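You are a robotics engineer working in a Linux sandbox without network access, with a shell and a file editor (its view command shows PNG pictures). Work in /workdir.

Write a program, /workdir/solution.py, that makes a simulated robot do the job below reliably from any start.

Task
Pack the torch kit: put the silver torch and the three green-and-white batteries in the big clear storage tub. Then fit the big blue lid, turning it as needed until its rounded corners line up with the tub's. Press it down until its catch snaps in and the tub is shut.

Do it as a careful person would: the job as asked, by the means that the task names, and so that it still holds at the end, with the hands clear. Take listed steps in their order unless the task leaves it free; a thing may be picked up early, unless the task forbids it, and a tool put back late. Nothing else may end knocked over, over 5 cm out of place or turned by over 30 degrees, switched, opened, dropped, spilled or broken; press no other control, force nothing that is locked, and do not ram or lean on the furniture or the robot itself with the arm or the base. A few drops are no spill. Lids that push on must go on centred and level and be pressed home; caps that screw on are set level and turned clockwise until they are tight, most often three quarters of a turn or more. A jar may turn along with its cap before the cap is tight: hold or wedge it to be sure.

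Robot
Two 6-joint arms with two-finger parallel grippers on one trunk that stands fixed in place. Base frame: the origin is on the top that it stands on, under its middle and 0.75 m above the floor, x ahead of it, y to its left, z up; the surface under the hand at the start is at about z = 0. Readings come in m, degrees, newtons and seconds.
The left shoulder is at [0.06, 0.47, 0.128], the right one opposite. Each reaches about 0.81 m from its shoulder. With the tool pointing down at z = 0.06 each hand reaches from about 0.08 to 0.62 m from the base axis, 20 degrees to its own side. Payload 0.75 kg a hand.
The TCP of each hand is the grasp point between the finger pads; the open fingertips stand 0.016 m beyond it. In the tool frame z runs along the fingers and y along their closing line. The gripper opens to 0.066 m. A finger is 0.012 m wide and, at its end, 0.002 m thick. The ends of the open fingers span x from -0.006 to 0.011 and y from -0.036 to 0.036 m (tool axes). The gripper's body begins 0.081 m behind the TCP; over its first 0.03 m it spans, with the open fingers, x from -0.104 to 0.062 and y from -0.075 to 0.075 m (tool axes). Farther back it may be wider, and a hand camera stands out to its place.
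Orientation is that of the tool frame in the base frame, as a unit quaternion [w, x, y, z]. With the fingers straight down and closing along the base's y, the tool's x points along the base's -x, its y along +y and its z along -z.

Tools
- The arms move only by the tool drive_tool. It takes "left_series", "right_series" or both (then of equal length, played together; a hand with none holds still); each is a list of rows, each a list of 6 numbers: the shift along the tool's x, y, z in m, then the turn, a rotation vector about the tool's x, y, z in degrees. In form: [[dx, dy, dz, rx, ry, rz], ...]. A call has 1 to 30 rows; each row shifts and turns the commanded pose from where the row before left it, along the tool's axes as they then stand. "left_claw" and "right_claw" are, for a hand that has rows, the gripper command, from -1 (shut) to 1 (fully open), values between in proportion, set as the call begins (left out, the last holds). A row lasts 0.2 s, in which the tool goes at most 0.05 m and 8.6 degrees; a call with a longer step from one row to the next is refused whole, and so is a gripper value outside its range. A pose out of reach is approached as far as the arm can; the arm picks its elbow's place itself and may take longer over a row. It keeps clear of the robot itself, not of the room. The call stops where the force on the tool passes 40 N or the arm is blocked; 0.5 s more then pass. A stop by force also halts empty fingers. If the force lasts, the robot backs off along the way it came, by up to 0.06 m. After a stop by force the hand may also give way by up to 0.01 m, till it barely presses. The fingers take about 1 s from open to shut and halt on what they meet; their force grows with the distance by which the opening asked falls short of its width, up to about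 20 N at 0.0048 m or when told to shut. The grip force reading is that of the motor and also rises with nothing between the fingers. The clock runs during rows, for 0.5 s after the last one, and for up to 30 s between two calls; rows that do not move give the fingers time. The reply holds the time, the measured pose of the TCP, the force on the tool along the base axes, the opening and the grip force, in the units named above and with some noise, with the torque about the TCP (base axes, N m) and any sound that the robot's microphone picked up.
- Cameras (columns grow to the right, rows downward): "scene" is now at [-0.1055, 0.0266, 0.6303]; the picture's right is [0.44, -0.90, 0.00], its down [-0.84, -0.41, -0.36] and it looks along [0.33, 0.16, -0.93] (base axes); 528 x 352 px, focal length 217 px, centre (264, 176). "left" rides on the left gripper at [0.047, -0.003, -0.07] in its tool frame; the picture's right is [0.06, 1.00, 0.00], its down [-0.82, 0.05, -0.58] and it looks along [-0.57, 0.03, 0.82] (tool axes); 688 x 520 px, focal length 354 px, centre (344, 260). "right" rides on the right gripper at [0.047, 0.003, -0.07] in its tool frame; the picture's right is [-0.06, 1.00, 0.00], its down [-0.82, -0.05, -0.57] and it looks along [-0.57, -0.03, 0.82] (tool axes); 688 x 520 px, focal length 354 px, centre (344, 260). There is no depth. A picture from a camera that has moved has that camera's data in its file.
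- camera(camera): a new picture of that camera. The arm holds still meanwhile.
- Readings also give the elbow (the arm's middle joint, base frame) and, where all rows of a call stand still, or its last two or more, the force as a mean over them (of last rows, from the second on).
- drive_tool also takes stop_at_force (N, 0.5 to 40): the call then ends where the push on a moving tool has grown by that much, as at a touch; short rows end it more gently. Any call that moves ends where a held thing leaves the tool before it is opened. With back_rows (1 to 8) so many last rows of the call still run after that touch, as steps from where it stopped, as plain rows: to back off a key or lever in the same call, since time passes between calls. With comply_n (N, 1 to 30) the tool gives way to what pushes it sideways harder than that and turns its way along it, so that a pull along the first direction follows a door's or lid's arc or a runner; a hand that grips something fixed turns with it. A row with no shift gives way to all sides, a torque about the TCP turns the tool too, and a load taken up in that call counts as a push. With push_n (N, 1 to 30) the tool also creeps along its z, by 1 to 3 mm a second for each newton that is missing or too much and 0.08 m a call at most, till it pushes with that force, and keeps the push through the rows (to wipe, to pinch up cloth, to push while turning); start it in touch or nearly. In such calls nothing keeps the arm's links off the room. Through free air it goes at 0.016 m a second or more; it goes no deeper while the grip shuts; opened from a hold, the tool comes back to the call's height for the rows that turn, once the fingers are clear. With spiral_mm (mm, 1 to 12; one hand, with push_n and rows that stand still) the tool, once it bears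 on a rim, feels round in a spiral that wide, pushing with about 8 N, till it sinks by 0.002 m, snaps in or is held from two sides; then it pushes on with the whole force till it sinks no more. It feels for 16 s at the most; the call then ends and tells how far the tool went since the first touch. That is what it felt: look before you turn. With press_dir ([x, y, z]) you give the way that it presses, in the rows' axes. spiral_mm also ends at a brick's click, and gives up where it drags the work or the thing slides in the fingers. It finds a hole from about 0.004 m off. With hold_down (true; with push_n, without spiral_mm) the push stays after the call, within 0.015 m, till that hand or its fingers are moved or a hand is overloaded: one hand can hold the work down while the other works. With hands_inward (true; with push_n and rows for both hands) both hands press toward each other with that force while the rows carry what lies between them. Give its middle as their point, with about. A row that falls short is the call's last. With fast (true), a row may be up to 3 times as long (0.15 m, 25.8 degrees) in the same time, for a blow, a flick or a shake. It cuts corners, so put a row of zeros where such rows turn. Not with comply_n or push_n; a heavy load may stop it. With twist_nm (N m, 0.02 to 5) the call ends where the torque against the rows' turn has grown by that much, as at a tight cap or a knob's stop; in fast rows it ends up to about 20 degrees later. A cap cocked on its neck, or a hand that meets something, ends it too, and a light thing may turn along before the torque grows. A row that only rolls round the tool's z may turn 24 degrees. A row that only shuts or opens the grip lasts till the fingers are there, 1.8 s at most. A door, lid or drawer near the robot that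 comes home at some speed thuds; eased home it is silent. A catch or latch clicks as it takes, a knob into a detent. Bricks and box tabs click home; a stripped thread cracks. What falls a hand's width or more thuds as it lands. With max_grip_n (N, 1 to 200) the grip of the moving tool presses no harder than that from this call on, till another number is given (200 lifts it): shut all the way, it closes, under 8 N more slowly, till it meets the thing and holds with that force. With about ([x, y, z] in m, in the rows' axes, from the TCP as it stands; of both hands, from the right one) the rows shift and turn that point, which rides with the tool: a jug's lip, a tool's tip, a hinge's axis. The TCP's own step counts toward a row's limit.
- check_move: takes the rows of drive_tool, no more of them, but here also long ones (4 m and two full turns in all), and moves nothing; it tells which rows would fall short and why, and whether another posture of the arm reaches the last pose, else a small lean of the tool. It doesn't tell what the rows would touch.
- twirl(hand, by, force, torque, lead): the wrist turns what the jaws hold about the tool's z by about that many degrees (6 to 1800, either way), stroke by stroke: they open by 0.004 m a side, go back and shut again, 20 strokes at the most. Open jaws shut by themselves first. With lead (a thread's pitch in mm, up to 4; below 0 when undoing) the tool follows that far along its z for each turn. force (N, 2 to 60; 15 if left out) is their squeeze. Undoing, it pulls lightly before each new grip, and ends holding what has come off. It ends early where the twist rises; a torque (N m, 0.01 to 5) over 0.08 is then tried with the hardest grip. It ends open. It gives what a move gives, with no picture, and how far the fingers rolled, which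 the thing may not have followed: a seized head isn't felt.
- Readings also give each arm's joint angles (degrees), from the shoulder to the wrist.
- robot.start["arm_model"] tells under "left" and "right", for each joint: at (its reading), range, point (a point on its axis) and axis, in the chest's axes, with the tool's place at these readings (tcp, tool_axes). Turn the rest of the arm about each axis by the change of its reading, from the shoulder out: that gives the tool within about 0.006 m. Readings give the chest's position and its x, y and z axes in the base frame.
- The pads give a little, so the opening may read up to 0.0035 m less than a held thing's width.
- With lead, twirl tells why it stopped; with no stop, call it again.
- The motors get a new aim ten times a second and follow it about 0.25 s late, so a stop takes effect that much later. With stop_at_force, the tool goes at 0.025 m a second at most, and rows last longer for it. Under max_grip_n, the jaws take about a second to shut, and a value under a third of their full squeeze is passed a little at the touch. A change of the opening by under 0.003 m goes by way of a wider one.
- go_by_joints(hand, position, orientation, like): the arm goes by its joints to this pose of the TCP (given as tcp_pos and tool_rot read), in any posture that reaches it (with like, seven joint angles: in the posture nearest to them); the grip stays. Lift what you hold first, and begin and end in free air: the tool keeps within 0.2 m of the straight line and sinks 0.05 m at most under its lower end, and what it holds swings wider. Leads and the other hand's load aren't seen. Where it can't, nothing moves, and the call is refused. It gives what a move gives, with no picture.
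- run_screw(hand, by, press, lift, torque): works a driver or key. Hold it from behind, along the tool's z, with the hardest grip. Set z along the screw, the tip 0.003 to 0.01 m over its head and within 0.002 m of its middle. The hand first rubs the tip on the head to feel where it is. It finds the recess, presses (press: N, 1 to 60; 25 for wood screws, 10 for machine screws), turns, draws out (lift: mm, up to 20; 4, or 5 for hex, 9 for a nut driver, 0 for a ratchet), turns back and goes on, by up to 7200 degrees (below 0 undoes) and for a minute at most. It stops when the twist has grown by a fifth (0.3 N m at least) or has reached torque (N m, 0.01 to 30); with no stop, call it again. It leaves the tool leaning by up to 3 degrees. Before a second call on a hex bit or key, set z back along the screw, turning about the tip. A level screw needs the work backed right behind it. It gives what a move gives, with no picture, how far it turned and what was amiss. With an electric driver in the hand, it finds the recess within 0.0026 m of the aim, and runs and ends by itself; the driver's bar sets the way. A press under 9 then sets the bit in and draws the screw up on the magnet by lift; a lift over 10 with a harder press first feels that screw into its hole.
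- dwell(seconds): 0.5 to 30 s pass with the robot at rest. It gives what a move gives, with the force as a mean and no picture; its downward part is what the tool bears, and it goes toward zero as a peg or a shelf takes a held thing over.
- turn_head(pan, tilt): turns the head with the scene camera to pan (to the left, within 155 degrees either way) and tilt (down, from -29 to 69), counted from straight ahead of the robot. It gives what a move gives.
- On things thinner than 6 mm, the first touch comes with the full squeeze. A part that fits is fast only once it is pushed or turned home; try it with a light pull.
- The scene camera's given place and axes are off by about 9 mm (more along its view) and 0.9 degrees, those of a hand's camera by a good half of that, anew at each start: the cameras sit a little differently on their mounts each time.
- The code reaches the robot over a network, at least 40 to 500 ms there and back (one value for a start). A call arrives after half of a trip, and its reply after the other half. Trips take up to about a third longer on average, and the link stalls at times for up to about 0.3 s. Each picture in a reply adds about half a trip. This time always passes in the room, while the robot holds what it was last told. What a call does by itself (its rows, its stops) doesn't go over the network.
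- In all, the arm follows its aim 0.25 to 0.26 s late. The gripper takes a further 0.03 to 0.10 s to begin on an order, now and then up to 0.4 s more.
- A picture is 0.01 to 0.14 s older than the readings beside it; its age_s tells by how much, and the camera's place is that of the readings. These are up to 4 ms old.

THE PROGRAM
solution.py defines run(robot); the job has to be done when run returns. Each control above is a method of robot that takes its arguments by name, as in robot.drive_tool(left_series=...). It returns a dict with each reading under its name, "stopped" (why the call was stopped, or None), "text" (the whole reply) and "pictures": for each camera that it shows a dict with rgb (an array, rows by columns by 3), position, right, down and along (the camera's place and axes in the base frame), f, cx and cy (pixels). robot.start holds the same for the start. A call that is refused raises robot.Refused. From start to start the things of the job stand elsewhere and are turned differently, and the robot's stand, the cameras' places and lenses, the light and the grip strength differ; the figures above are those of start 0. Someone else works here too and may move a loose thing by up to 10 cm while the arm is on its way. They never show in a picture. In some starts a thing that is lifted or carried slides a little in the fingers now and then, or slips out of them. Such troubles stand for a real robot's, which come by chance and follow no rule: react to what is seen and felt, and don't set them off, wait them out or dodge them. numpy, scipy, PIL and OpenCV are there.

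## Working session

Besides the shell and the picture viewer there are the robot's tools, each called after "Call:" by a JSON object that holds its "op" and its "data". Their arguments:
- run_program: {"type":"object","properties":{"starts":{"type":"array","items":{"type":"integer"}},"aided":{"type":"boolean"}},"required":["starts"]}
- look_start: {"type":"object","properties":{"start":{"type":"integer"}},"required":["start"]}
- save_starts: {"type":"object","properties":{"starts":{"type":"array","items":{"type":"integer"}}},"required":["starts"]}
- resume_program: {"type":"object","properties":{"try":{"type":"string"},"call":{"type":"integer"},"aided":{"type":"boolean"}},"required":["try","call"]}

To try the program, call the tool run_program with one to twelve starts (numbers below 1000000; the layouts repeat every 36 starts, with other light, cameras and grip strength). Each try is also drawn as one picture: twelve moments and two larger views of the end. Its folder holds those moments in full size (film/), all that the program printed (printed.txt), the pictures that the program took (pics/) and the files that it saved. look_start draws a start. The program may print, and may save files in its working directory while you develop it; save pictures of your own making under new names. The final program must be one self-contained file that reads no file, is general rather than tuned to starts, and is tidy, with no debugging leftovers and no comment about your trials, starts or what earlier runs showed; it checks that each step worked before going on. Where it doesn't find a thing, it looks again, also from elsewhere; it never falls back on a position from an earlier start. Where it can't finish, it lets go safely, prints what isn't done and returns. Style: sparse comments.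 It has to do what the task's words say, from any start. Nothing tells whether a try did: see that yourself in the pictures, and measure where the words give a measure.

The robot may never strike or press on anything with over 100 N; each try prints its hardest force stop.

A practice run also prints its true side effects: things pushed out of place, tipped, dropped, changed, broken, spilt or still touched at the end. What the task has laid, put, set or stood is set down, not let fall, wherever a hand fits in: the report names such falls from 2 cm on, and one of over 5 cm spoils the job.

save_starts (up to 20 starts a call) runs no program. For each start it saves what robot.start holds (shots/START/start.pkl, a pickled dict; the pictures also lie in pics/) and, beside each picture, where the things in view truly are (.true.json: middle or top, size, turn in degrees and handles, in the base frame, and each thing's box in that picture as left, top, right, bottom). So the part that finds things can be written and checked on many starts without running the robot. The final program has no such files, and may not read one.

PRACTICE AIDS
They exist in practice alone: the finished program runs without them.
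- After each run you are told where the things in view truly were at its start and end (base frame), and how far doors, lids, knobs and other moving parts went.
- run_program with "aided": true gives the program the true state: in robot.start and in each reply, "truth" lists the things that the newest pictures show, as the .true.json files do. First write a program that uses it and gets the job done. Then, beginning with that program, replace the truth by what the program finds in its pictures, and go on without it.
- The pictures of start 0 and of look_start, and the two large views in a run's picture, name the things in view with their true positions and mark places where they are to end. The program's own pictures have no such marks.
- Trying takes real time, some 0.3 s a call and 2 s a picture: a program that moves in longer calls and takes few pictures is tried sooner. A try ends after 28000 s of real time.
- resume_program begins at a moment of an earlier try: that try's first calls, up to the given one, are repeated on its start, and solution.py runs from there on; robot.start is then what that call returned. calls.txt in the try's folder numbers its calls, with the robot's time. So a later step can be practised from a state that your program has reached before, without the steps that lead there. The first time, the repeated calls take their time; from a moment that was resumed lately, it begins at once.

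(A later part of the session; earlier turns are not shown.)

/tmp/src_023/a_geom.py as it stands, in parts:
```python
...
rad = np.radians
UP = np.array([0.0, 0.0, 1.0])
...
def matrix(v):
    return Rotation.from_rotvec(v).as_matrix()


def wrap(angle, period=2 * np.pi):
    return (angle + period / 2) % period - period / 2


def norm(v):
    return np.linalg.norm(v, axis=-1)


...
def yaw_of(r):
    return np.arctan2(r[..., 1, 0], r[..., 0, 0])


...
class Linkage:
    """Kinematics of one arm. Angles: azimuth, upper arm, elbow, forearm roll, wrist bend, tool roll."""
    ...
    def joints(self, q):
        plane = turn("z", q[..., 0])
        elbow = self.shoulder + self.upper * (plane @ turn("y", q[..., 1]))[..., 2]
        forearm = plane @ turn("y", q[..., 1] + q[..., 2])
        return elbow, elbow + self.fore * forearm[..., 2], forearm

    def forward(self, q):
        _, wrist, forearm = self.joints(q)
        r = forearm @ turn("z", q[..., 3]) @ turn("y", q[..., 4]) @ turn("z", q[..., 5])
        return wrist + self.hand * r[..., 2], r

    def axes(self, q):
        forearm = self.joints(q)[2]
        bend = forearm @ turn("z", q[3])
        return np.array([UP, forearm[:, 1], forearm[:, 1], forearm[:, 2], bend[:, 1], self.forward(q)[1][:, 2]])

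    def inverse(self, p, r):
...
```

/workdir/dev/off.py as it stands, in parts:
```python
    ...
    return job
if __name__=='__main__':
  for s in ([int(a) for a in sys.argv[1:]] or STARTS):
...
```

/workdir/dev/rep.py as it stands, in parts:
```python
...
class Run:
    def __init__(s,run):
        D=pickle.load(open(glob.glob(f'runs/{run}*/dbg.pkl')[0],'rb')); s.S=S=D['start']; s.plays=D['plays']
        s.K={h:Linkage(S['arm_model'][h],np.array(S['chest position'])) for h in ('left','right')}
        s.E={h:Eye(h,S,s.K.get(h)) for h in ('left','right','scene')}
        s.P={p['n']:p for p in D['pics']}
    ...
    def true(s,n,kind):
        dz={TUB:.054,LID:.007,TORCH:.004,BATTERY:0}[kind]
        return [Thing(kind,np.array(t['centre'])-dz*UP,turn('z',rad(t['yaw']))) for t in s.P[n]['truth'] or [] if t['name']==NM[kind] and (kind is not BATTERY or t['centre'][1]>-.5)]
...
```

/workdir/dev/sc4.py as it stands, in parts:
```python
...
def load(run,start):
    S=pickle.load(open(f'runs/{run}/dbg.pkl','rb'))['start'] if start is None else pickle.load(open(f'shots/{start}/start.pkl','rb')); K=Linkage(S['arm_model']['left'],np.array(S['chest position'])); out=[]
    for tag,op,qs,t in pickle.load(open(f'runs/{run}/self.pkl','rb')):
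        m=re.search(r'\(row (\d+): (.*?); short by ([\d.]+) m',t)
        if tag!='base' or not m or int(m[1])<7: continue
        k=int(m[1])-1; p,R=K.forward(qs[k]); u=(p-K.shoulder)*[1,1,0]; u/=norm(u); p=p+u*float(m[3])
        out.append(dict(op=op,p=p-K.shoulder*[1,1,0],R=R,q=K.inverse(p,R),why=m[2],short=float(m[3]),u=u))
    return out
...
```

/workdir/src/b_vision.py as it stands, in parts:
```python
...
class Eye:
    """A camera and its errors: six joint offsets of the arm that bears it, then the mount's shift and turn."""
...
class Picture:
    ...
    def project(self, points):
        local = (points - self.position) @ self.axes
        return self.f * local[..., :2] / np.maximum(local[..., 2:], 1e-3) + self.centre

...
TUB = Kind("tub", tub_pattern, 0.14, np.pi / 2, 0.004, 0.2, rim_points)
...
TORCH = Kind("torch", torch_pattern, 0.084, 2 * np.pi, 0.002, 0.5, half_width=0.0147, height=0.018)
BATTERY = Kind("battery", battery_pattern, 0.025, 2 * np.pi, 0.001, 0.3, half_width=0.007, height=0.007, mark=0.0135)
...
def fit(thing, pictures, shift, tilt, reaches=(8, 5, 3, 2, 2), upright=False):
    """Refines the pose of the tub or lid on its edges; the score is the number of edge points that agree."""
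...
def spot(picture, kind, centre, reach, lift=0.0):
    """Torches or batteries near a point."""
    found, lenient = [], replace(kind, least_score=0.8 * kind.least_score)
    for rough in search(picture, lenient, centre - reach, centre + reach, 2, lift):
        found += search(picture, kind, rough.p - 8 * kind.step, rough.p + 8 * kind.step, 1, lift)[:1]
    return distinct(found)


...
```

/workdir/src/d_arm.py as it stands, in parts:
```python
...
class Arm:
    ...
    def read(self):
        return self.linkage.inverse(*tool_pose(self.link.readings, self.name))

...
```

```bash
cd /workdir && cut -c1-260 runs/026_start33*/printed.txt | head -70
```

```text
[ 17.9   25 #6] find tub at [ 277. -133.   -0.] err [-12.6   6.1  -0. ] yaw 0.5 sc 116.00
[204.0  435 #48]  tub moved 1.3 tub at [ 294. -139.   -0.] err [ 3.7  0.2 -0. ] yaw -0.2 sc 176.00
[208.7  442 #52] find lid at [ 295. -432.   -0.] err [ 4.5 -3.  -0. ] yaw -0.3 sc 108.00
[211.3  448 #55] bearings tub at [ 294. -139.   -0.] err [ 3.7  0.2 -0. ] yaw -0.2 sc 176.00 wall 0.431 [(27, array([319., 527.])), (17, array([342., 241.])), (5, array([345., 499.])), (10, array([394., 557.])), (4, array([318., 528.])), (17, array([342., 241.
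[211.3  455 #56] kit ['torch at [216.  46.  18.] err [11.  2.  0.] yaw -0.4 sc 0.76', 'battery at [125. 231.   7.] err [2. 2. 0.] yaw -0.0 sc 0.75', 'battery at [162. 159.   7.] err [4. 1. 0.] yaw 1.5 sc 0.75', 'battery at [351. 156.   7.] err [8. 0. 0.] yaw 0
[223.7  470 #59]  examine shift 12.4 torch at [208.  38.  18.] err [ 3. -6.  0.] yaw -3.6 sc 0.81
[223.7  480 #59]  grip right elbow 51 c2.1 lean 15 roll 7 w 0.0294 place right elbow 80 c1.3 lean 14 roll 0 [ 314.8 -156.    23.3]
[254.2  515 #64]  agreement 0.39
Setback: the fingers came down on something
[268.2  535 #72] recover
[296.7  583 #80]  examine shift 5.0 torch at [210.  42.  18.] err [ 5. -2.  0.] yaw -2.2 sc 0.77
[296.7  602 #80]  grip right elbow 51 c2.1 lean 15 roll 7 w 0.0294 place right elbow 75 c1.2 lean 14 roll 1 [ 270.1 -124.4   23.3]
[332.5  648 #85]  agreement 0.65
Setback: the fingers came down on something
[344.9  659 #92] recover
[371.9  693 #100]  examine shift 3.2 torch at [208.  40.  18.] err [ 3. -4.  0.] yaw -3.3 sc 0.82
[371.9  706 #100]  grip right elbow 51 c1.9 lean 15 roll 7 w 0.0294 place right elbow 86 c1.2 lean 14 roll 1 [ 312.1 -160.2   23.3]
[403.8  733 #105]  agreement 0.52
Setback: the fingers came down on something
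[417.8  744 #113] recover
[448.1  787 #121]  examine shift 5.3 battery at [123. 227.   7.] err [ 0. -2.  0.] yaw 2.4 sc 0.72
[448.1  810 #121]  grip right elbow 60 c0.8 lean 42 roll 0 w 0.014 place right elbow 92 c0.9 lean 42 roll 4 [268.6 -93.3  20.5]
[487.8  858 #126]  examine shift 21.7 battery at [126. 248.   7.] err [ 3. 19.  0.] yaw 0.8 sc 0.69
Setback: the battery has moved
[487.8  858 #126] recover
[515.6  900 #134]  examine shift 22.8 battery at [123. 226.   7.] err [ 0. -3.  0.] yaw 2.5 sc 0.70
[515.6  914 #134]  grip right elbow 60 c0.8 lean 42 roll 0 w 0.014 place right elbow 98 c0.8 lean 42 roll 2 [ 249.9 -111.    20.2]
[547.5  954 #139]  examine shift 23.8 battery at [126. 249.   7.] err [ 3. 20.  0.] yaw 0.7 sc 0.69
Setback: the battery has moved
[547.5  954 #139] recover
[576.6  994 #147]  examine shift 22.5 battery at [124. 227.   7.] err [ 1. -2.  0.] yaw 1.8 sc 0.73
[576.6 1012 #147]  grip right elbow 60 c0.8 lean 42 roll 0 w 0.014 place right elbow 106 c0.8 lean 41 roll 3 [297.9 -95.6  20.4]
[611.0 1052 #152]  examine shift 22.3 battery at [125. 249.   7.] err [ 2. 20.  0.] yaw 1.1 sc 0.70
Setback: the battery has moved
[611.0 1052 #152] recover
[644.7 1103 #160]  examine shift 5.0 battery at [159. 157.   7.] err [ 1. -1.  0.] yaw -2.4 sc 0.84
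[644.7 1114 #160]  grip right elbow 61 c0.8 lean 36 roll 12 w 0.014 place right elbow 96 c0.6 lean 35 roll 1 [ 250.  -114.4   23. ]
[680.9 1167 #165]  examine shift 14.9 battery at [154. 170.   7.] err [-4. 12.  0.] yaw 0.3 sc 0.77
Setback: the battery has moved
[680.9 1167 #165] recover
[712.5 1209 #173]  examine shift 15.8 battery at [159. 156.   7.] err [ 1. -2.  0.] yaw -2.5 sc 0.82
[712.5 1221 #173]  grip right elbow 61 c0.8 lean 36 roll 12 w 0.014 place right elbow 96 c0.6 lean 35 roll 0 [ 261.3 -104.4   23. ]
[748.8 1257 #178]  examine shift 15.9 battery at [154. 170.   7.] err [-4. 12.  0.] yaw 0.4 sc 0.77
Setback: the battery has moved
too many setbacks
[748.8 1257 #178] end
```

```bash
cd /workdir && grep bearings runs/026_start*/printed.txt | sed 's/wall.*resid/ resid/' | cut -c1-520; cat > /tmp/t.py <<'E'
exec(open('dev/rep.py').read())
R=Run('026_start33')
for p in R.plays:
    if 64<=p['n']<=73:
        K=R.K[p['arm']]; e=p['err'][:6]
        print(p['n'],p['arm'],len(p['aims']),'aim',K.forward(p['aims'][-1]+e)[0]*1e3,'got',K.forward(p['after']+e)[0]*1e3,'q',np.degrees(p['after']),p['F'],p['w'],p['o'],p['stopped'] and p['stopped'][:40])
for n,p in R.P.items():
    if n<56 and p['cam']!='scene':
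        pic=R.pic(n); e=R.E[p['cam']]; r=pic.read[1]@e.mount[1].T; q=e.linkage.inverse(pic.read[0]-r@e.mount[0],r)
        print(n,p['cam'],np.degrees(q))
E
python /tmp/t.py
```

```text
runs/026_start1/printed.txt:[189.9  414 #53] bearings tub at [189.  70.  -0.] err [-2.5  0.2 -0. ] yaw -0.4 sc 207.00  resid [0.8 1.  0.2 0.4 2.6 0.6 1.4 0.4 0.7 0.1 0.5 0.7 0.6 1.1 0.2] [(array([-0.3, -0.3,  0.1,  1.5,  1. , -1.8]), array([ 8.5, -5.2, -2.1])), (array([ 0.2,  0.1, -0.2, -0.8,  0.6,  1.4]), array([-0.5,  1.4,  7.1]))]
runs/026_start13/printed.txt:[177.9  413 #53] bearings tub at [188.  19.  -0.] err [ 3.2 -1.3 -0. ] yaw 0.1 sc 209.00  resid [0.7 0.9 0.7 0.3 1.2 1.  0.9 1.  0.5 1.2 0.9 0.5 0.6 1.3 0.3] [(array([ 0.1, -0.7, -0.1, -0.9, -0.7, -1. ]), array([ 0.9,  2.3, -6.9])), (array([-0.1, -0.7,  0.2,  0.6, -1. , -0.4]), array([4.4, 4.2, 4.9]))]
runs/026_start2/printed.txt:[217.5  422 #56] bearings tub at [300.  68.  -0.] err [ 9.6 -0.6 -0. ] yaw -0.3 sc 166.00  resid [2.  0.9 0.2 0.9 1.5 0.5 0.6 0.4 1.6 1.1 2.  1.3 0.8 0.8 0.8] [(array([-0.9,  0.5, -0.9,  3.6, -1. ,  1.7]), array([-1.6, -2.7, -4.2])), (array([-0.5,  0.2,  0. , -1.8, -0.8,  3.8]), array([-2.7, -4.9,  5.6]))]
runs/026_start25/printed.txt:[210.4  459 #54] bearings tub at [291.  69.  -0.] err [ 9.1  0.6 -0. ] yaw 0.2 sc 172.00  resid [1.4 0.4 0.6 0.5 1.  0.9 1.  0.6 1.3 0.6 0.5 0.6 1.  0.3 0.7] [(array([ 1.1, -0.1, -0.2, -1. , -0.5, -2.2]), array([ 2.2,  0.9, -0.6])), (array([-0. , -0.2, -0.1, -0.5, -2.2, -2.5]), array([-2.6, -3.1, 13.4]))]
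runs/026_start33/printed.txt:[211.3  448 #55] bearings tub at [ 294. -139.   -0.] err [ 3.7  0.2 -0. ] yaw -0.2 sc 176.00  resid [3.  1.2 0.5 1.2 0.6 0.5 0.5 0.7 0.8 0.9 0.4 1.2 1.  1.1 0.8] [(array([ 0.7, -0.4,  0.5, -0.1, -0.1, -2.3]), array([-0.4,  0.4, 11. ])), (array([-0.4, -0.1,  0.1,  0.6, -0.7,  2.9]), array([ 1.8, -2.9, -6.1]))]
runs/026_start35/printed.txt:[197.4  430 #55] bearings tub at [205.  18.   0.] err [ 2.4 -1.9  0. ] yaw -0.5 sc 205.00  resid [0.3 1.  0.7 1.2 0.8 1.9 0.9 1.3 0.4 0.9 0.3 0.1 0.9 0.6 0.2] [(array([-0.1, -0.1,  0.1,  0.2, -1.3,  1.1]), array([ 2. , -6. ,  3.6])), (array([-0.6, -0.3, -0.2, -0.3,  1.9, -0.8]), array([ 0.5, -3.2, -8.3]))]
runs/026_start4/printed.txt:[179.1  411 #52] bearings tub at [190.  21.  -0.] err [ 5.6  0.6 -0. ] yaw -0.2 sc 207.00  resid [0.7 1.1 0.7 1.1 1.9 1.1 0.3 0.9 1.2 0.6 0.7 0.4 1.1 0.5 2.6] [(array([ 1.1, -0.3,  0.5,  0.1,  0.1,  0.2]), array([ 2.6, -3.4,  4.4])), (array([ 1.4,  0.1, -0.7, -3.1, -2.1, -1.4]), array([-2.3, -3.6, -4.6]))]
runs/026_start5/printed.txt:[200.9  448 #52] bearings tub at [239.  61.   0.] err [-1.4 -0.9  0. ] yaw -0.4 sc 201.00  resid [0.1 0.6 0.5 0.1 0.6 0.7 0.4 0.5 1.1 0.5 1.2 1.5 0.6 1.4 2.1] [(array([ 0.5, -0.4, -0. , -1.4,  0.4,  3.9]), array([-3.4,  0.3, -4.7])), (array([-0.8, -0.5,  0.4,  1. ,  1.9, -0.7]), array([-1.1, -3.7,  7.7]))]
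65 right 13 aim [177.6  32.8  43.8] got [175.3  36.3  38.8] q [ 83.5  50.6  57.1 -16.7  75.1  71.8] [0.3, 2.4, 6.1] 0.054 {'stop_at_force': 20} None
66 right 3 aim [178.6  36.1  66. ] got [175.5  33.9  37.7] q [ 83.4  50.1  58.2 -16.8  74.4  71.2] [1.9, 21.5, -1.4] 0.054 {} None
67 right 6 aim [181.7  31.9  28.9] got [175.9  35.3  38. ] q [ 83.4  49.9  58.7 -17.   73.5  71.4] [1.4, 4.7, 1.7] 0.054 {'stop_at_force': 20} stopped in row 4 (right hand): the force
68 right 6 aim [180.4  32.   28.5] got [175.1  34.4  38.1] q [ 83.4  49.8  58.7 -16.7  73.7  71.4] [-2.1, -12.7, -2.5] 0.054 {'stop_at_force': 20} stopped in row 4 (right hand): the force
69 right 6 aim [181.7  31.9  28.9] got [179.4  33.4  38.1] q [ 83.   49.9  58.5 -16.8  73.9  72.3] [-2.4, 5.9, 16.4] 0.054 {'stop_at_force': 20} None
70 right 12 aim [183.   31.6  20.9] got [179.1  34.7  38.1] q [ 83.1  50.   58.5 -17.   73.7  72.3] [0.6, -4.0, -0.1] 0.054 {'stop_at_force': 13} stopped in row 5 (right hand): the force
71 right 12 aim [183.   31.6  20.9] got [179.4  34.5  38.4] q [ 83.   49.7  58.8 -17.   73.3  72.1] [-0.3, -1.7, 0.3] 0.054 {'stop_at_force': 13} stopped in row 3 (right hand): the force
72 right 3 aim [179.4  34.5  38.4] got [179.4  34.1  38.4] q [ 83.   49.8  58.6 -16.8  73.6  71.8] [-0.8, -6.1, -2.1] 0.054 {} None
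13 left [ -66.1   30.3   57.1   -8.3   60.5 -143.9]
17 left [-79.3  45.   31.3  21.1  82.8  80.3]
19 left [-81.8  22.3  78.3  30.5  41.4 156.1]
21 left [-94.9   0.1  97.4  51.9  52.4  74.3]
24 left [-81.5   6.7  82.   13.3  59.4 -46.7]
26 left [-56.9   9.  106.4 -72.3  25.1 -68.5]
28 left [ -53.8   -3.8  112.8  -54.3   21.4 -163.3]
32 right [22.8 -9.4 90.8 33.1 86.3 96.3]
35 right [46.2  4.5 73.4  6.2 98.3 -7. ]
38 right [ 59.1   2.9  71.8 -10.3  92.4 -97. ]
40 right [  67.3  -20.2  113.9  -15.4   52.9 -169.9]
42 right [ 87.4 -29.5 129.7 -47.6  53.7 -89.3]
44 right [ 91.3 -36.9 123.2 -35.4  73.2  -5.6]
46 right [ 88.9 -33.1 107.7 -20.1  80.1  89.1]
```

```bash
cd /workdir && ls runs/026_start33*/ runs/026_start33*/film | head -40
```

```text
runs/026_start33/:
calls.txt
ckpt.pkl
dbg.pkl
film
film.png
pics
printed.txt
solution.py

runs/026_start33/film:
00_0s.png
01_21s.png
02_46s.png
03_104s.png
04_138s.png
05_195s.png
06_209s.png
07_268s.png
08_362s.png
09_544s.png
10_645s.png
11_749s.png
```

```bash
cd /workdir && ls -d runs/*/ | tr '\n' ' '; ls runs/*/dbg.pkl | wc -l; cat > dev/sag1.py <<'E'
exec(open('dev/rep.py').read())
import os
out={}
for run in sorted(glob.glob('runs/02[3-6]*')):
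    run=run[5:]
    if not os.path.exists(f'runs/{run}/dbg.pkl'): continue
    R=Run(run); M=[]; rng=np.random.default_rng(0)
    errs=[p['errors'] for p in R.P.values()][-1]
    for n,p in R.P.items():
        if p['cam']=='scene' or not p['truth']: continue
        pic=R.pic(n,errs)
        for t in R.true(n,TUB):
            px=pic.project(t.p+0.05*UP)
            if not (60<px[0]<630 and 40<px[1]<480): continue
            f=fit(t,[pic],0.02,rad(5),(10,7,5,3,2))
            if f.score>130: M.append(dict(n=n,cam=p['cam'],read=pic.read,kind='tub',local=(pic.axes.T@(f.p-pic.position),pic.axes.T@f.r),info=f.information,true=(t.p,t.r),score=f.score))
        for kind in (BATTERY,TORCH):
            for t in R.true(n,kind):
                px=pic.project(t.p); d=norm(t.p-pic.position)
                if not (40<px[0]<650 and 40<px[1]<480) or abs(t.p[2]-kind.height)>0.003 or d>0.42: continue
                f=[s for s in spot(pic,kind,t.p,0.035) if s.score>0.62]
                if f and norm(f[0].p-t.p)<0.03: M.append(dict(n=n,cam=p['cam'],read=pic.read,kind=kind.name,pixel=(pic.project(f[0].p)-pic.centre)/pic.f,true=(t.p*[1,1,0]+kind.height*UP,t.r),d=d))
    out[run]=dict(S={k:v for k,v in R.S.items()},M=M,errs=errs)
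    print(run,Counter((m['cam'],m['kind']) for m in M),flush=True)
pickle.dump(out,open('/tmp/sag.pkl','wb'))
E
timeout 570 python dev/sag1.py
```

```text
runs/003_start1/ runs/004_start1/ runs/006_start1/ runs/007_start1/ runs/008_start2/ runs/009_start2/ runs/010_start2/ runs/011_start1/ runs/012_start2/ runs/013_start2/ runs/014_start2/ runs/015_start6/ runs/016_start6/ runs/017_start2/ runs/018_start2/ runs/019_start2/ runs/019_start6/ runs/020_start6/ runs/021_start6/ runs/022_start6/ runs/023_start13/ runs/023_start2/ runs/023_start7/ runs/024_start13/ runs/025_start13/ runs/026_start1/ runs/026_start13/ runs/026_start2/ runs/026_start25/ runs/026_start33/ runs/026_start35/ runs/026_start4/ runs/026_start5/ 20
023_start13 Counter({('left', 'tub'): 8, ('left', 'battery'): 8, ('right', 'tub'): 7, ('left', 'torch'): 3})
023_start2 Counter({('left', 'battery'): 13, ('left', 'tub'): 12, ('right', 'tub'): 6, ('left', 'torch'): 3})
023_start7 Counter({('left', 'battery'): 11, ('right', 'tub'): 9, ('left', 'tub'): 8, ('left', 'torch'): 1})Traceback (most recent call last):
  File "/workdir/dev/sag1.py", line 8, in <module>
    errs=[p['errors'] for p in R.P.values()][-1]
         ~~~~~~~~~~~~~~~~~~~~~~~~~~~~~~~~~~~^^^^
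IndexError: list index out of range
```

```bash
cd /workdir && sed -i 's/    R=Run(run); M=\[\]/    R=Run(run)\n    if len(R.P)<20: continue\n    M=[]/' dev/sag1.py && timeout 570 python dev/sag1.py
```

```text
023_start13 Counter({('left', 'tub'): 8, ('left', 'battery'): 8, ('right', 'tub'): 7, ('left', 'torch'): 3})
023_start2 Counter({('left', 'battery'): 13, ('left', 'tub'): 12, ('right', 'tub'): 6, ('left', 'torch'): 3})
023_start7 Counter({('left', 'battery'): 11, ('right', 'tub'): 9, ('left', 'tub'): 8, ('left', 'torch'): 1})
026_start1 Counter({('left', 'battery'): 13, ('left', 'tub'): 8, ('right', 'tub'): 7, ('left', 'torch'): 3})
026_start13 Counter({('left', 'battery'): 15, ('left', 'tub'): 8, ('right', 'tub'): 7, ('left', 'torch'): 3})
026_start2 Counter({('left', 'tub'): 11, ('left', 'battery'): 8, ('right', 'tub'): 6, ('left', 'torch'): 3})
026_start25 Counter({('left', 'battery'): 25, ('left', 'tub'): 8, ('right', 'tub'): 7, ('left', 'torch'): 4})
026_start33 Counter({('left', 'battery'): 19, ('right', 'battery'): 8, ('left', 'tub'): 7, ('right', 'tub'): 7, ('left', 'torch'): 6, ('right', 'torch'): 3})
026_start35 Counter({('left', 'battery'): 35, ('left', 'tub'): 9, ('right', 'tub'): 7, ('left', 'torch'): 2})
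026_start4 Counter({('left', 'battery'): 26, ('left', 'tub'): 8, ('right', 'tub'): 7, ('left', 'torch'): 2})
026_start5 Counter({('left', 'battery'): 36, ('left', 'tub'): 8, ('right', 'tub'): 7, ('left', 'torch'): 2})
```

```bash
cd /workdir && cat > dev/sag2.py <<'E'
exec(open('dev/rep.py').read())
D=pickle.load(open('/tmp/sag.pkl','rb'))
def torques(K,q):
    elbow,wrist,_=K.joints(q); p,r=K.forward(q); ax=K.axes(q)
    coms=[(K.shoulder+0.6*(elbow-K.shoulder),0.8,1),(0.5*(elbow+wrist),0.7,2),(wrist+0.09*r[:,2]-0.015*r[:,0],0.9,5)]
    org=[K.shoulder,K.shoulder,elbow,wrist,wrist,wrist]
    return np.array([sum(ax[j]@np.cross(c-org[j],-9.81*m*UP) for c,m,k in coms if k>=j) for j in range(6)])
def prep(run,h):
    S=D[run]['S']; K=Linkage(S['arm_model'][h],np.array(S['chest position'])); E=Eye(h,S,K); M=[m for m in D[run]['M'] if m['cam']==h]
    for m in M:
        r=m['read'][1]@E.mount[1].T; m['q']=K.inverse(m['read'][0]-r@E.mount[0],r); m['tau']=torques(K,m['q'])
        if m['kind']=='tub': m['W']=np.linalg.inv(np.linalg.cholesky(4*np.linalg.inv(m['info']+np.eye(6))+np.diag(np.repeat([0.0008,rad(0.25)],3)**2)))
    return K,E,M
def cam(K,E,m,x,extra):
    p,r=K.forward(m['q']+x[:6]+extra(m,x[12:])); pos,axes=p+r@E.mount[0],r@E.mount[1]
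    return pos+axes@x[6:9],axes@matrix(x[9:12])
def resid(K,E,m,x,extra,raw=False):
    pos,axes=cam(K,E,m,x,extra)
    if m['kind']=='tub':
        p,r=pos+axes@m['local'][0],axes@m['local'][1]
        v=np.array([*(p-m['true'][0]),-r[1,2],r[0,2],0.5*wrap(yaw_of(r)-yaw_of(m['true'][1]),np.pi/2)])
        return v[:3] if raw else m['W']@v
    l=(m['true'][0]-pos)@axes; v=(l[:2]/l[2]-m['pixel'])*l[2]
    return v if raw else v/(0.001 if m['kind']=='battery' else 0.003)
def solve(K,E,M,extra,sp,mean=None):
    spread=np.concatenate([E.spread,sp]); mu=np.zeros(len(spread))
    if mean is not None: mu[12:]=mean
    def f(s):
        out=[s]
        for m in M:
            v=resid(K,E,m,mu+s*spread,extra); out.append(v/(1+v@v/9)**0.25)
        return np.concatenate(out)
    o=optimize.least_squares(f,np.zeros(len(spread)),ftol=1e-5); return mu+o.x*spread,2*o.cost
I6=np.eye(6)
MOD={'const':(lambda m,y:0,[]),
 'sag23':(lambda m,y:(y[0]*I6[1]+y[1]*I6[2])*m['tau'],[rad(.5)]*2),
 'sag2345':(lambda m,y:np.array([0,*y,0])*m['tau'],[rad(.5)]*2+[rad(2)]*2),
 'lash':(lambda m,y:np.array([0,*y])*np.tanh(m['tau']/np.array([1,.3,.3,.05,.05,.02])),[rad(1)]*5),
 'gain':(lambda m,y:y*(m['q']-rad([0,0,90,0,70,0])),[0.02]*6),
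 }
if __name__=='__main__':
  for run in D:
    for h in ('left','right'):
        K,E,M=prep(run,h)
        if len(M)<12: continue
        print(run,h,len(M))
        for name,(ex,sp) in MOD.items():
            x,c=solve(K,E,M,ex,sp); r=np.array([norm(resid(K,E,m,x,ex,True)) for m in M])*1e3
            print('   %8s cost %5.1f rms %.1f max %.1f'%(name,c,np.sqrt((r**2).mean()),r.max()),np.degrees(x[:6]),x[6:9]*1e3,np.round(np.degrees(x[12:]),2).tolist(),flush=True)
E
timeout 570 python dev/sag2.py
```

```text
023_start13 left 19
      const cost 118.7 rms 5.8 max 22.2 [-0.2 -0.6 -0.1 -0.9 -0.7 -1.4] [ 0.9  5.4 -7.9] []
      sag23 cost 117.0 rms 5.8 max 22.3 [-0.2 -0.9 -0.2 -0.9 -0.8 -1.4] [ 0.9  5.3 -7.8] [0.05, 0.07]
    sag2345 cost 113.4 rms 5.7 max 21.9 [-0.2 -0.8  0.3 -1.  -0.7 -1.3] [ 0.8  5.  -7.2] [0.05, -0.11, 0.28, 0.44]
       lash cost 115.9 rms 5.8 max 21.9 [-0.3 -0.2 -0.  -0.9 -0.7 -1.4] [ 0.8  5.3 -7.4] [-0.44, -0.04, 0.04, 0.1, -0.15]
       gain cost 111.8 rms 5.6 max 21.6 [-0.4 -0.6 -0.1 -0.9 -0.6 -1.4] [ 1.   5.2 -7.3] [-0.05, 0.73, 0.08, -0.19, -0.21, 0.01]
023_start2 left 28
      const cost 217.6 rms 5.5 max 17.8 [-1.7 -0.2  0.1  3.4 -1.2  1. ] [-3.3  0.1 -5.7] []
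      sag23 cost 205.8 rms 5.4 max 17.7 [-1.7 -0.4  0.7  3.4 -1.2  1.1] [-2.6  0.3 -6. ] [0.07, -0.17]
    sag2345 cost 182.9 rms 5.3 max 17.9 [-1.7 -0.5  0.3  3.3 -0.9  1. ] [-2.7 -1.2 -4.5] [0.06, -0.12, 1.09, 0.05]
       lash cost 148.1 rms 4.8 max 17.4 [-2.   0.  -0.1  3.2 -0.7  0.9] [-3.1 -2.6 -4.8] [-0.16, -0.29, 0.54, -0.09, 0.26]
       gain cost 176.1 rms 5.1 max 17.7 [-1.5 -0.1 -0.4  3.3 -0.8  1.1] [-2.7 -1.3 -4.2] [0.3, 0.68, 0.22, -0.57, 0.14, 0.0]
023_start7 left 20
      const cost 174.1 rms 3.9 max 9.4 [ 0.4 -1.7  2.2 -2.5 -3.3 -1.4] [ -5.    0.5 -15.2] []
      sag23 cost 160.4 rms 3.6 max 9.2 [ 0.4 -2.4  1.7 -2.5 -3.3 -1.3] [ -4.9   0.3 -15. ] [0.29, 0.16]
    sag2345 cost 157.8 rms 3.6 max 9.1 [ 0.5 -2.3  1.7 -2.5 -3.5 -1.2] [ -5.    0.7 -16. ] [0.31, 0.19, -0.53, -0.08]
       lash cost 160.3 rms 3.8 max 9.4 [ 0.5 -0.7  0.8 -2.5 -3.4 -1.4] [ -4.8   0.1 -14.4] [-1.37, 1.61, -0.01, 0.09, 0.18]
       gain cost 132.8 rms 3.2 max 9.1 [ 1.1 -0.9  1.7 -2.6 -2.7 -1.2] [ -5.6   0.4 -13.6] [0.82, 1.99, 0.25, -0.1, -0.44, 0.03]
026_start1 left 24
      const cost 133.1 rms 4.8 max 16.5 [-0.1  0.2 -0.3  1.6  1.1 -1.4] [10.3 -2.9 -1.3] []
      sag23 cost 119.2 rms 4.4 max 15.5 [-0.1  0.1 -1.4  1.6  1.  -1.5] [10.4 -4.5 -1.4] [-0.05, 0.35]
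    sag2345 cost 104.0 rms 3.9 max 13.6 [-0.1  0.   0.   1.6  0.7 -1.6] [10.1 -4.5 -2.5] [-0.04, 0.05, -0.43, 0.69]
       lash cost 106.2 rms 4.1 max 14.5 [-0.1 -0.1 -0.1  1.5  0.9 -1.5] [10.2 -5.6 -0.9] [-0.09, -0.11, 0.06, 0.27, -0.04]
       gain cost  91.8 rms 3.9 max 13.2 [-0.9  0.1  0.4  1.7  0.4 -1.9] [ 9.8 -3.6 -4.7] [-0.62, -0.49, -0.21, 0.18, -0.29, -0.27]
026_start13 left 26
      const cost 198.8 rms 5.3 max 20.1 [-0.2 -0.8  0.1 -1.  -0.8 -1.4] [-0.5  3.  -7.1] []
      sag23 cost 193.4 rms 5.4 max 20.5 [-0.2 -1.   0.4 -1.  -0.8 -1.4] [-0.4  3.7 -7.3] [0.08, -0.08]
    sag2345 cost 162.0 rms 4.7 max 19.4 [-0.1 -1.4  1.5 -1.1 -0.8 -1.1] [-0.   1.6 -5.7] [0.08, -0.38, 0.68, 1.4]
       lash cost 185.0 rms 4.8 max 18.5 [-0.2 -0.5  0.1 -1.1 -1.  -1.4] [-0.3  0.9 -5.5] [-0.8, 0.24, 0.12, 0.25, 0.16]
       gain cost 184.6 rms 5.1 max 20.0 [-0.3 -0.9  0.1 -1.  -0.7 -1.3] [-0.2  3.  -6.4] [-0.02, 0.94, -0.02, -0.26, -0.32, 0.01]
026_start2 left 22
      const cost 166.5 rms 5.3 max 15.6 [-1.8 -0.  -0.1  3.5 -1.2  0.9] [-3.  -2.7 -6.4] []
      sag23 cost 157.5 rms 5.3 max 15.6 [-1.8 -0.3  0.4  3.5 -1.2  0.9] [-2.4 -2.2 -6.5] [0.06, -0.13]
    sag2345 cost 144.2 rms 5.0 max 15.5 [-1.8 -0.4  0.8  3.5 -1.   0.9] [-2.9 -3.2 -5.2] [0.07, -0.31, 0.67, 0.72]
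       lash cost 149.1 rms 5.1 max 15.8 [-1.8 -0.1 -0.2  3.3 -0.8  0.9] [-3.4 -3.7 -5.4] [0.14, -0.32, 0.33, 0.04, 0.18]
       gain cost 144.8 rms 5.1 max 15.6 [-1.5 -0.1 -0.3  3.5 -0.8  1.2] [-2.6 -2.9 -5. ] [0.35, 0.59, 0.12, -0.29, 0.03, -0.15]
026_start25 left 37
      const cost 196.0 rms 3.7 max 15.9 [ 0.2 -0.8  0.8 -1.  -1.  -3. ] [ 2.9  0.6 -2. ] []
      sag23 cost 189.8 rms 3.8 max 16.6 [ 0.2 -0.5  0.4 -1.  -0.9 -3. ] [ 3.   0.5 -1.3] [-0.09, 0.09]
    sag2345 cost 181.3 rms 3.7 max 16.4 [ 0.2 -0.7  0.8 -1.  -0.8 -2.9] [ 3.1 -0.2 -0.1] [-0.08, -0.03, 0.52, 0.44]
       lash cost 185.2 rms 3.7 max 15.6 [ 0.2 -0.3  0.3 -1.  -1.  -3. ] [ 3.3  0.2 -0.7] [-0.82, 0.63, 0.1, 0.1, -0.17]
       gain cost 180.5 rms 3.7 max 16.4 [ 0.5 -0.6  0.4 -1.  -0.6 -2.9] [ 2.8  0.6 -0.7] [0.29, -0.01, 0.23, -0.14, -0.08, -0.09]
026_start33 left 32
      const cost  66.5 rms 2.0 max 5.1 [ 0.3 -0.6  0.7  0.  -0.2 -2.4] [-0.7  2.2 12.6] []
      sag23 cost  62.3 rms 2.0 max 5.2 [ 0.2 -0.9  0.2  0.1 -0.3 -2.4] [-0.6  1.7 13.2] [0.01, 0.21]
    sag2345 cost  51.3 rms 1.7 max 4.9 [ 0.2 -1.1  0.5  0.  -0.3 -2.4] [-0.5  0.2 13.6] [0.02, 0.15, 0.39, 0.48]
       lash cost  51.8 rms 1.8 max 4.7 [ 0.3 -0.3  0.3 -0.  -0.3 -2.3] [-0.4  0.5 13. ] [-0.56, 0.64, 0.11, 0.16, 0.04]
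       gain cost  55.7 rms 1.8 max 4.9 [ 0.3 -0.9  1.   0.  -0.3 -2.4] [-0.4  0.7 13.2] [-0.01, -0.16, -0.26, -0.19, -0.26, -0.02]
026_start33 right 18
      const cost  81.9 rms 1.9 max 5.0 [-0.1  0.9 -0.3  0.7 -0.5  3.6] [ 1.3 -2.3 -9.9] []
      sag23 cost  41.9 rms 1.5 max 3.3 [-0.2 -0.4  0.5  0.8 -0.7  3.1] [ 2.  -1.9 -7.7] [0.11, -0.02]
    sag2345 cost  41.0 rms 1.4 max 3.2 [-0.2 -0.5  0.2  0.8 -0.6  3. ] [ 2.  -2.1 -7.5] [0.11, 0.03, 0.15, -0.16]
       lash cost  66.0 rms 1.7 max 4.1 [-0.1 -0.3 -0.   0.7 -0.3  3.4] [  2.1  -2.2 -10.6] [1.13, -0.0, -0.07, -0.46, -0.11]
       gain cost  38.0 rms 1.3 max 2.8 [-0.1 -0.1  0.4  0.8 -0.7  3. ] [ 2.1 -2.3 -7.4] [-0.02, 0.74, 0.09, -0.13, 0.03, 0.16]
026_start35 left 46
      const cost 234.7 rms 2.6 max 5.3 [-0.2 -0.5  0.8  0.  -1.7  0.3] [ 1.8 -6.8  3.5] []
      sag23 cost 217.5 rms 2.4 max 5.4 [-0.1 -1.  -0.2 -0.  -1.9  0.3] [ 2.  -7.6  4.9] [-0.0, 0.38]
    sag2345 cost 190.3 rms 2.1 max 5.5 [-0.  -1.2  1.2 -0.  -1.8  0.3] [ 1.8 -8.5  5.8] [-0.0, -0.02, 0.18, 1.15]
       lash cost 219.0 rms 2.4 max 5.2 [-0.1 -0.3  0.3 -0.  -1.9  0.4] [ 1.8 -7.4  4.3] [-0.61, 0.7, -0.02, 0.17, 0.05]
       gain cost 215.0 rms 2.4 max 5.2 [ 0.3 -0.6  0.9  0.  -1.7  0.3] [ 1.8 -6.9  3.6] [0.34, -0.18, -0.06, 0.39, -0.38, 0.08]
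026_start4 left 36
      const cost 138.8 rms 2.2 max 4.4 [ 0.5 -0.4  0.8  0.2 -0.3 -0.3] [ 4.3 -2.1  3.8] []
      sag23 cost 138.6 rms 2.2 max 4.5 [ 0.5 -0.3  0.8  0.2 -0.3 -0.3] [ 4.2 -2.1  3.8] [-0.01, 0.01]
    sag2345 cost 128.9 rms 2.0 max 4.3 [ 0.4 -0.4  1.4  0.2 -0.4 -0.3] [ 4.3 -2.4  3.8] [-0.01, -0.16, -0.2, 0.54]
       lash cost 132.1 rms 2.0 max 4.1 [ 0.5 -1.   0.3  0.2 -0.2 -0.2] [ 4.4 -3.1  4.5] [0.47, 0.54, 0.08, 0.1, 0.09]
       gain cost 126.8 rms 2.0 max 4.4 [ 0.  -0.4  0.8  0.2 -0.3 -0.3] [ 4.3 -2.   3.7] [-0.31, 0.33, 0.05, -0.04, -0.19, -0.0]
026_start5 left 46
      const cost 200.9 rms 2.6 max 7.9 [ 0.7  0.2 -0.3 -1.5  0.1  4. ] [-2.5 -0.2 -5.3] []
      sag23 cost 132.7 rms 1.9 max 6.5 [ 0.8 -0.6 -1.8 -1.5 -0.1  4. ] [-2.4 -1.6 -4.1] [-0.06, 0.6]
    sag2345 cost  84.2 rms 1.6 max 7.5 [ 0.8 -0.7  0.2 -1.5  0.2  3.9] [-2.6 -1.7 -3.2] [-0.02, -0.03, 0.23, 1.31]
       lash cost  96.0 rms 1.8 max 7.5 [ 0.8 -0.2  0.1 -1.5 -0.1  3.9] [-2.7 -1.8 -4.1] [-0.58, 0.18, 0.03, 0.4, -0.01]
       gain cost 138.1 rms 2.0 max 5.7 [ 0.3 -0.7  0.7 -1.5 -0.3  3.9] [-2.8 -1.2 -6.2] [-0.41, -1.41, -0.84, 0.07, -0.51, 0.05]
```

```bash
cd /workdir && cat > /tmp/t.py <<'E'
exec(open('dev/sag2.py').read().split("if __name__")[0])
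for run in ('026_start13','026_start2','026_start25'):
    K,E,M=prep(run,'left'); ex,sp=MOD['sag2345']; x,c=solve(K,E,M,ex,sp)
    print(run)
    for m in M: print('  ',m['n'],m['kind'],m['true'][0]*1e3,np.degrees(m['q']).round(),resid(K,E,m,x,ex,True)*1e3,m.get('score',''),'%.2f'%m.get('d',0))
E
python /tmp/t.py
```

```text
026_start13
   12 tub [185.  20.   0.] [ -53.   -5.   87.  -27.   75. -118.] [-0.2 -1.2  0.7] 312.0 0.00
   12 torch [173. 197.  18.] [ -53.   -5.   87.  -27.   75. -118.] [ 2.1 -2.2]  0.40
   15 tub [185.  20.   0.] [-68.   9.  68.  -8.  94. -21.] [-1.6 -0.5 -0.1] 323.0 0.00
   18 tub [185.  20.   0.] [-68.   8.  70.   1.  89.  72.] [-0.8 -0.  -0.8] 311.0 0.00
   20 tub [185.  20.   0.] [-81.   3.  94.  12.  58. 148.] [-0.   0.4  0.1] 224.0 0.00
   20 battery [ 41. 272.   7.] [-81.   3.  94.  12.  58. 148.] [ 1.9 -1.7]  0.39
   22 tub [185.  20.   0.] [-102.  -24.  129.   53.   46.   82.] [ 0.8 -1.9 -0.9] 268.0 0.00
   24 tub [185.  20.   0.] [-106.  -11.  123.   54.   55.    3.] [ 0.6 -1.1 -2.5] 211.0 0.00
   26 tub [185.  20.   0.] [-104.  -15.  107.   27.   67.  -82.] [-0.3 -0.9 -1.8] 299.0 0.00
   26 torch [173. 197.  18.] [-104.  -15.  107.   27.   67.  -82.] [ -4.9 -18.7]  0.32
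   57 tub [185.  20.   0.] [-20. -33. 114. -21.  93.  66.] [ 1.4 -2.6 -0.9] 319.0 0.00
   57 torch [173. 197.  18.] [-20. -33. 114. -21.  93.  66.] [-2. -6.]  0.37
   90 battery [ 41. 272.   7.] [-47.  18.  98.   8. 113.   3.] [ 2.4 -0.2]  0.31
   90 battery [153. 427.   7.] [-47.  18.  98.   8. 113.   3.] [-2.  -1.7]  0.28
   90 battery [282. 308.   7.] [-47.  18.  98.   8. 113.   3.] [ 0.5 -2.3]  0.24
   95 battery [282. 308.   7.] [-42.  13.  91.   7.  94.  12.] [ 1.  -2.2]  0.25
   101 battery [282. 308.   7.] [ -57.   23.   99.   19.   82. -144.] [ 2.  -3.3]  0.18
   108 battery [153. 427.   7.] [-55.  19. 112.  11. 100.   7.] [-2.8  1.6]  0.21
   108 battery [282. 308.   7.] [-55.  19. 112.  11. 100.   7.] [-0.9  0.3]  0.20
   113 battery [ 41. 272.   7.] [-62.  14. 104. -18.  97. -28.] [-0.3 -0.7]  0.23
   113 battery [153. 427.   7.] [-62.  14. 104. -18.  97. -28.] [-5.3 -0.7]  0.29
   131 battery [153. 427.   7.] [-33.   6. 124.  -4.  79.  -6.] [-1.4  0.2]  0.16
   161 battery [ 42. 271.   7.] [-80. -21. 119.  -4.  85.  52.] [-0.3  1. ]  0.26
   164 battery [ 42. 271.   7.] [-95. -13. 130.   1.  64.  69.] [1.3 3.4]  0.17
   190 battery [282. 308.   7.] [-65.  31.  79.  27. 108.  49.] [-1.6  2.2]  0.26
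   193 battery [282. 308.   7.] [-41.   7. 113.   7.  67.  56.] [ 0.2 -2. ]  0.17
026_start2
   12 tub [290.  69.   0.] [ -44.   -2.   77.  -21.   82. -106.] [-0.2 -1.   1.7] 293.0 0.00
   15 tub [290.  69.   0.] [-50.   4.  71. -11.  94.   2.] [-0.4 -0.3  0.5] 302.0 0.00
   17 tub [290.  69.   0.] [-61.  19.  65.   4.  86.  90.] [0.5 1.1 0.2] 206.0 0.00
   19 tub [290.  69.   0.] [-104.    0.  107.   50.   80.   27.] [ 2.5 -0.7 -3.5] 208.0 0.00
   21 tub [290.  69.   0.] [-95.  -2. 115.  53.  57. 146.] [-0.5  0.2 -1.1] 144.0 0.00
   21 torch [250. 295.  18.] [-95.  -2. 115.  53.  57. 146.] [ 9.2 -9.1]  0.34
   23 tub [290.  69.   0.] [-62. -35. 134.  14.  33.  71.] [ 1.3  0.3 -1.6] 258.0 0.00
   25 tub [290.  69.   0.] [-41. -20. 131. -43.  27. 151.] [ 0.3 -1.3 -0.9] 223.0 0.00
   60 tub [290.  69.   0.] [-10. -28. 108. -15.  95.  39.] [ 0.5 -0.7 -0.4] 203.0 0.00
   60 battery [167. 317.   7.] [-10. -28. 108. -15.  95.  39.] [-1.2 -0.6]  0.34
   60 battery [370. 333.   7.] [-10. -28. 108. -15.  95.  39.] [-1.3 -2.2]  0.38
   60 torch [250. 295.  18.] [-10. -28. 108. -15.  95.  39.] [ 3.5 -7.2]  0.34
   63 tub [290.  69.   0.] [-31.  -3. 122. -11.  60.  71.] [-0.2  0.3  0.6] 166.0 0.00
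   63 battery [167. 317.   7.] [-31.  -3. 122. -11.  60.  71.] [ 1.3 -0.8]  0.19
   63 torch [250. 295.  18.] [-31.  -3. 122. -11.  60.  71.] [ -0.6 -15.5]  0.16
   91 battery [196. 455.   7.] [-35.  21. 106.  12. 101.  10.] [-3.7  0.4]  0.22
   96 battery [167. 317.   7.] [-14.   1. 122.   4.  81. 106.] [ 1.5 -2.9]  0.26
   96 battery [196. 455.   7.] [-14.   1. 122.   4.  81. 106.] [-1.1  0. ]  0.18
   123 battery [167. 317.   7.] [-47.  24.  80.  -5. 116. -12.] [-2.8 -0.1]  0.28
   129 battery [167. 317.   7.] [-50. -10. 128.  -5.  68.  82.] [0.  2.6]  0.17
   185 tub [295.  64.   0.] [-51.  25.  58.  -5.  93.  92.] [-0.9  0.9  0.3] 152.0 0.00
   188 tub [295.  64.   0.] [-22.  -0.  90. -35.  81.  81.] [-0.4  0.3 -1.1] 254.0 0.00
026_start25
   13 tub [282.  68.   0.] [-39.   2.  85. -28.  79. -92.] [ 0.1 -0.5 -0.4] 303.0 0.00
   13 battery [300. 380.   7.] [-39.   2.  85. -28.  79. -92.] [-2.2 -0.8]  0.42
   13 torch [312. 293.  18.] [-39.   2.  85. -28.  79. -92.] [ 5.1 -3.5]  0.37
   16 tub [282.  68.   0.] [-58.  11.  68.  -2.  93.   5.] [ 1.  -0.   1.3] 309.0 0.00
   18 tub [282.  68.   0.] [-57.   4.  77.   2.  79.  98.] [ 1.5 -0.   0.4] 319.0 0.00
   20 tub [282.  68.   0.] [-46.  -6. 108. -22.  47. 170.] [ 0.2 -0.2 -2. ] 196.0 0.00
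   22 tub [282.  68.   0.] [-77. -22. 130.  42.  36.  34.] [ 1.3 -0.6 -3.9] 207.0 0.00
   24 tub [282.  68.   0.] [-97. -20. 122.  50.  51. 159.] [ 0.7 -1.3 -5.1] 187.0 0.00
   24 battery [300. 380.   7.] [-97. -20. 122.  50.  51. 159.] [0.  1.8]  0.41
   24 torch [312. 293.  18.] [-97. -20. 122.  50.  51. 159.] [1.1 1.3]  0.37
   26 tub [282.  68.   0.] [-119.   -4.  101.   57.   89.   89.] [ 1.1 -1.4 -4. ] 241.0 0.00
   58 tub [282.  68.   0.] [ -8. -25. 106. -15.  91.  18.] [ 0.2 -1.8 -5.2] 184.0 0.00
   58 battery [300. 380.   7.] [ -8. -25. 106. -15.  91.  18.] [1.  0.2]  0.34
   58 torch [312. 293.  18.] [ -8. -25. 106. -15.  91.  18.] [ 1.1 -1.5]  0.35
   61 battery [300. 380.   7.] [-40.   2. 117.   5.  56. -31.] [-2.2  1. ]  0.18
   61 torch [312. 293.  18.] [-40.   2. 117.   5.  56. -31.] [  0.7 -16.3]  0.15
   90 battery [147. 410.   7.] [-48.   2. 103.   9. 108.  26.] [-2.2  0.7]  0.28
   95 battery [300. 380.   7.] [-47.   3. 101.  22.  90.  46.] [-1.4  0. ]  0.26
   95 battery [147. 410.   7.] [-47.   3. 101.  22.  90.  46.] [0.5 0.4]  0.30
   100 battery [300. 380.   7.] [ -1. -29. 147. -23.  43.  53.] [ 1.5 -0.6]  0.18
   130 battery [301. 380.   7.] [-10. -16. 120.   6. 107.  13.] [ 1.7 -2.8]  0.30
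   130 battery [147. 410.   7.] [-10. -16. 120.   6. 107.  13.] [ 1.1 -0.2]  0.26
   135 battery [301. 380.   7.] [-17. -13. 110.   0.  82.  24.] [ 0.5 -0.9]  0.27
   140 battery [301. 380.   7.] [  1. -28. 146. -24.  44.  57.] [ 1.4 -0.8]  0.18
   170 battery [300. 381.   7.] [-17. -13. 117.   6. 110.   9.] [ 1.4 -3.4]  0.30
   170 battery [147. 410.   7.] [-17. -13. 117.   6. 110.   9.] [ 0.  -0.1]  0.27
   175 battery [300. 381.   7.] [-11. -16. 112.  -4.  81.  26.] [ 1.6 -1. ]  0.27
   180 battery [300. 381.   7.] [  1. -28. 146. -24.  44.  56.] [ 1.7 -1.6]  0.18
   211 battery [299. 381.   7.] [-14. -20. 129.  14.  82.  54.] [-1.7 -3.1]  0.26
   246 battery [299. 381.   7.] [-53.  21.  95.  27.  96.  37.] [-0.9  2.2]  0.23
   246 battery [147. 410.   7.] [-53.  21.  95.  27.  96.  37.] [1.9 3.2]  0.29
   250 battery [299. 381.   7.] [ -22.    5.  114.    3.   69. -165.] [-1.  -0.5]  0.16
   276 battery [147. 410.   7.] [-36.   4. 117.   6. 108.   2.] [-1.4  0.5]  0.23
   281 battery [147. 410.   7.] [-29.  -4. 110.  -0. 103.   0.] [-0.5 -0.4]  0.26
   285 battery [147. 410.   7.] [-26.  -2. 108.  -2. 105. -14.] [0.1 0.6]  0.27
   289 battery [147. 410.   7.] [-20.  -4. 107.  -3. 107.  -7.] [0.2 0.6]  0.28
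   293 battery [147. 410.   7.] [-22. -13. 113.  -3. 103. -15.] [ 0.1 -0.1]  0.27
```

View /workdir/runs/026_start33/film/07_268s.png

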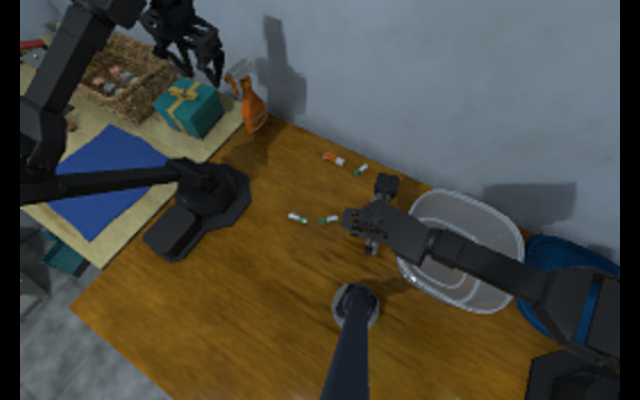

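```bash
cd /workdir && cat > dev/sag3.py <<'E'
exec(open('dev/sag2.py').read().split("if __name__")[0])
sets=[]
for run in D:
    for h in ('left','right'):
        K,E,M=prep(run,h); M=[m for m in M if m['kind']!='torch']
        if run.startswith('026') or run=='023_start7': sets.append((K,E,M,run,h))
def joint(extra,sp):
    n=len(sp); H=np.diag(np.array(sp,float)**-2) if n else np.zeros((0,0)); y=np.zeros(n); X=[np.zeros(12) for _ in sets]
    for it in range(5):
        H=np.diag(np.array(sp,float)**-2); g=H@y; tot=0; parts=[]; rr=[]
        for (K,E,M,_,_),x in zip(sets,X):
            def f(z):
                out=[z[:12]/E.spread]
                for m in M: v=resid(K,E,m,z,extra); out.append(v/(1+v@v/9)**0.25)
                return np.concatenate(out)
            z=np.concatenate([x,y]); r=f(z); J=np.array([(f(z+1e-5*e)-r)/1e-5 for e in np.eye(len(z))]).T; tot+=r@r
            A=J.T@J; b=J.T@r; Ai=np.linalg.inv(A[:12,:12]); H=H+A[12:,12:]-A[12:,:12]@Ai@A[:12,12:]; g=g+b[12:]-A[12:,:12]@Ai@b[:12]; parts.append((Ai,A[:12,12:],b[:12]))
            rr+=[norm(resid(K,E,m,z,extra,True)) for m in M]
        dy=-np.linalg.solve(H,g) if n else y; y=y+dy
        X=[x-Ai@(b+B@dy) for x,(Ai,B,b) in zip(X,parts)]
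    return tot,np.sqrt(np.mean(np.square(rr)))*1e3,np.degrees(y).round(3).tolist(),(np.degrees(np.sqrt(np.diag(np.linalg.inv(H)))).round(3).tolist() if n else ''),np.array(X)
T=lambda m:np.tanh(m['tau']/np.array([1,.3,.3,.05,.05,.02]))
for name,ex,sp in [('const',*MOD['const']),('sag2345',*MOD['sag2345']),('lash',*MOD['lash']),('both',lambda m,y:np.array([0,*y[:4],0])*m['tau']+np.array([0,*y[4:]])*T(m),[rad(.5)]*2+[rad(2)]*2+[rad(.5)]*5)]:
    o=joint(ex,sp); X=o[4]; print(name,o[:4],'\n mean',np.degrees(X[:,:6].mean(0)),X[:,6:9].mean(0)*1e3,'sd',np.degrees(X[:,:6].std(0)),X[:,6:9].std(0)*1e3,np.degrees(X[:,9:].std(0)),flush=True)
print(np.array([m['tau'] for s in sets for m in s[2]]).std(0),np.array([m['tau'] for s in sets for m in s[2]]).mean(0))
E
timeout 570 python dev/sag3.py
```

```text
const (np.float64(4537.5913228986665), np.float64(6.039090163216201), [], '') 
 mean [ 0.1 -0.2  0.2 -0.3 -0.5 -0.1] [-0.  -1.  -0.8] sd [0.9 0.6 0.7 1.7 1.8 2.2] [3.7 3.  8.6] [0.3 0.4 0.3]
sag2345 (np.float64(4521.24165779155), np.float64(6.139801019753416), [0.04, -0.068, 0.231, 0.791], [0.008, 0.033, 0.064, 0.068]) 
 mean [ 0.1 -0.7  0.5 -0.3 -0.6 -0.1] [ 0.1 -1.6  0.1] sd [0.9 0.7 0.8 1.8 1.8 2.2] [3.9 2.9 8.4] [0.3 0.4 0.3]
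lash (np.float64(4650.980223577116), np.float64(6.2683403137985705), [-0.206, 0.306, 0.055, 0.179, -0.002], [0.152, 0.176, 0.016, 0.016, 0.051]) 
 mean [ 0.1 -0.3  0.  -0.3 -0.6 -0.1] [ 0.1 -1.6 -0.1] sd [0.9 0.7 0.7 1.7 1.8 2.2] [3.9 3.  8.5] [0.3 0.4 0.3]
both (np.float64(4554.9814684912435), np.float64(6.226110386779479), [0.047, -0.164, -0.017, 0.907, -0.476, 0.889, 0.077, 0.014, 0.012], [0.009, 0.042, 0.103, 0.118, 0.158, 0.215, 0.026, 0.029, 0.05]) 
 mean [ 0.1 -0.3  0.1 -0.3 -0.7 -0.1] [ 0.1 -1.7  0.3] sd [0.9 0.6 0.7 1.8 1.8 2.2] [3.9 2.9 8.5] [0.3 0.4 0.3]
[0.  1.8 0.5 0.2 0.3 0. ] [ 0.   3.6  3.5  0.  -0.   0. ]
```

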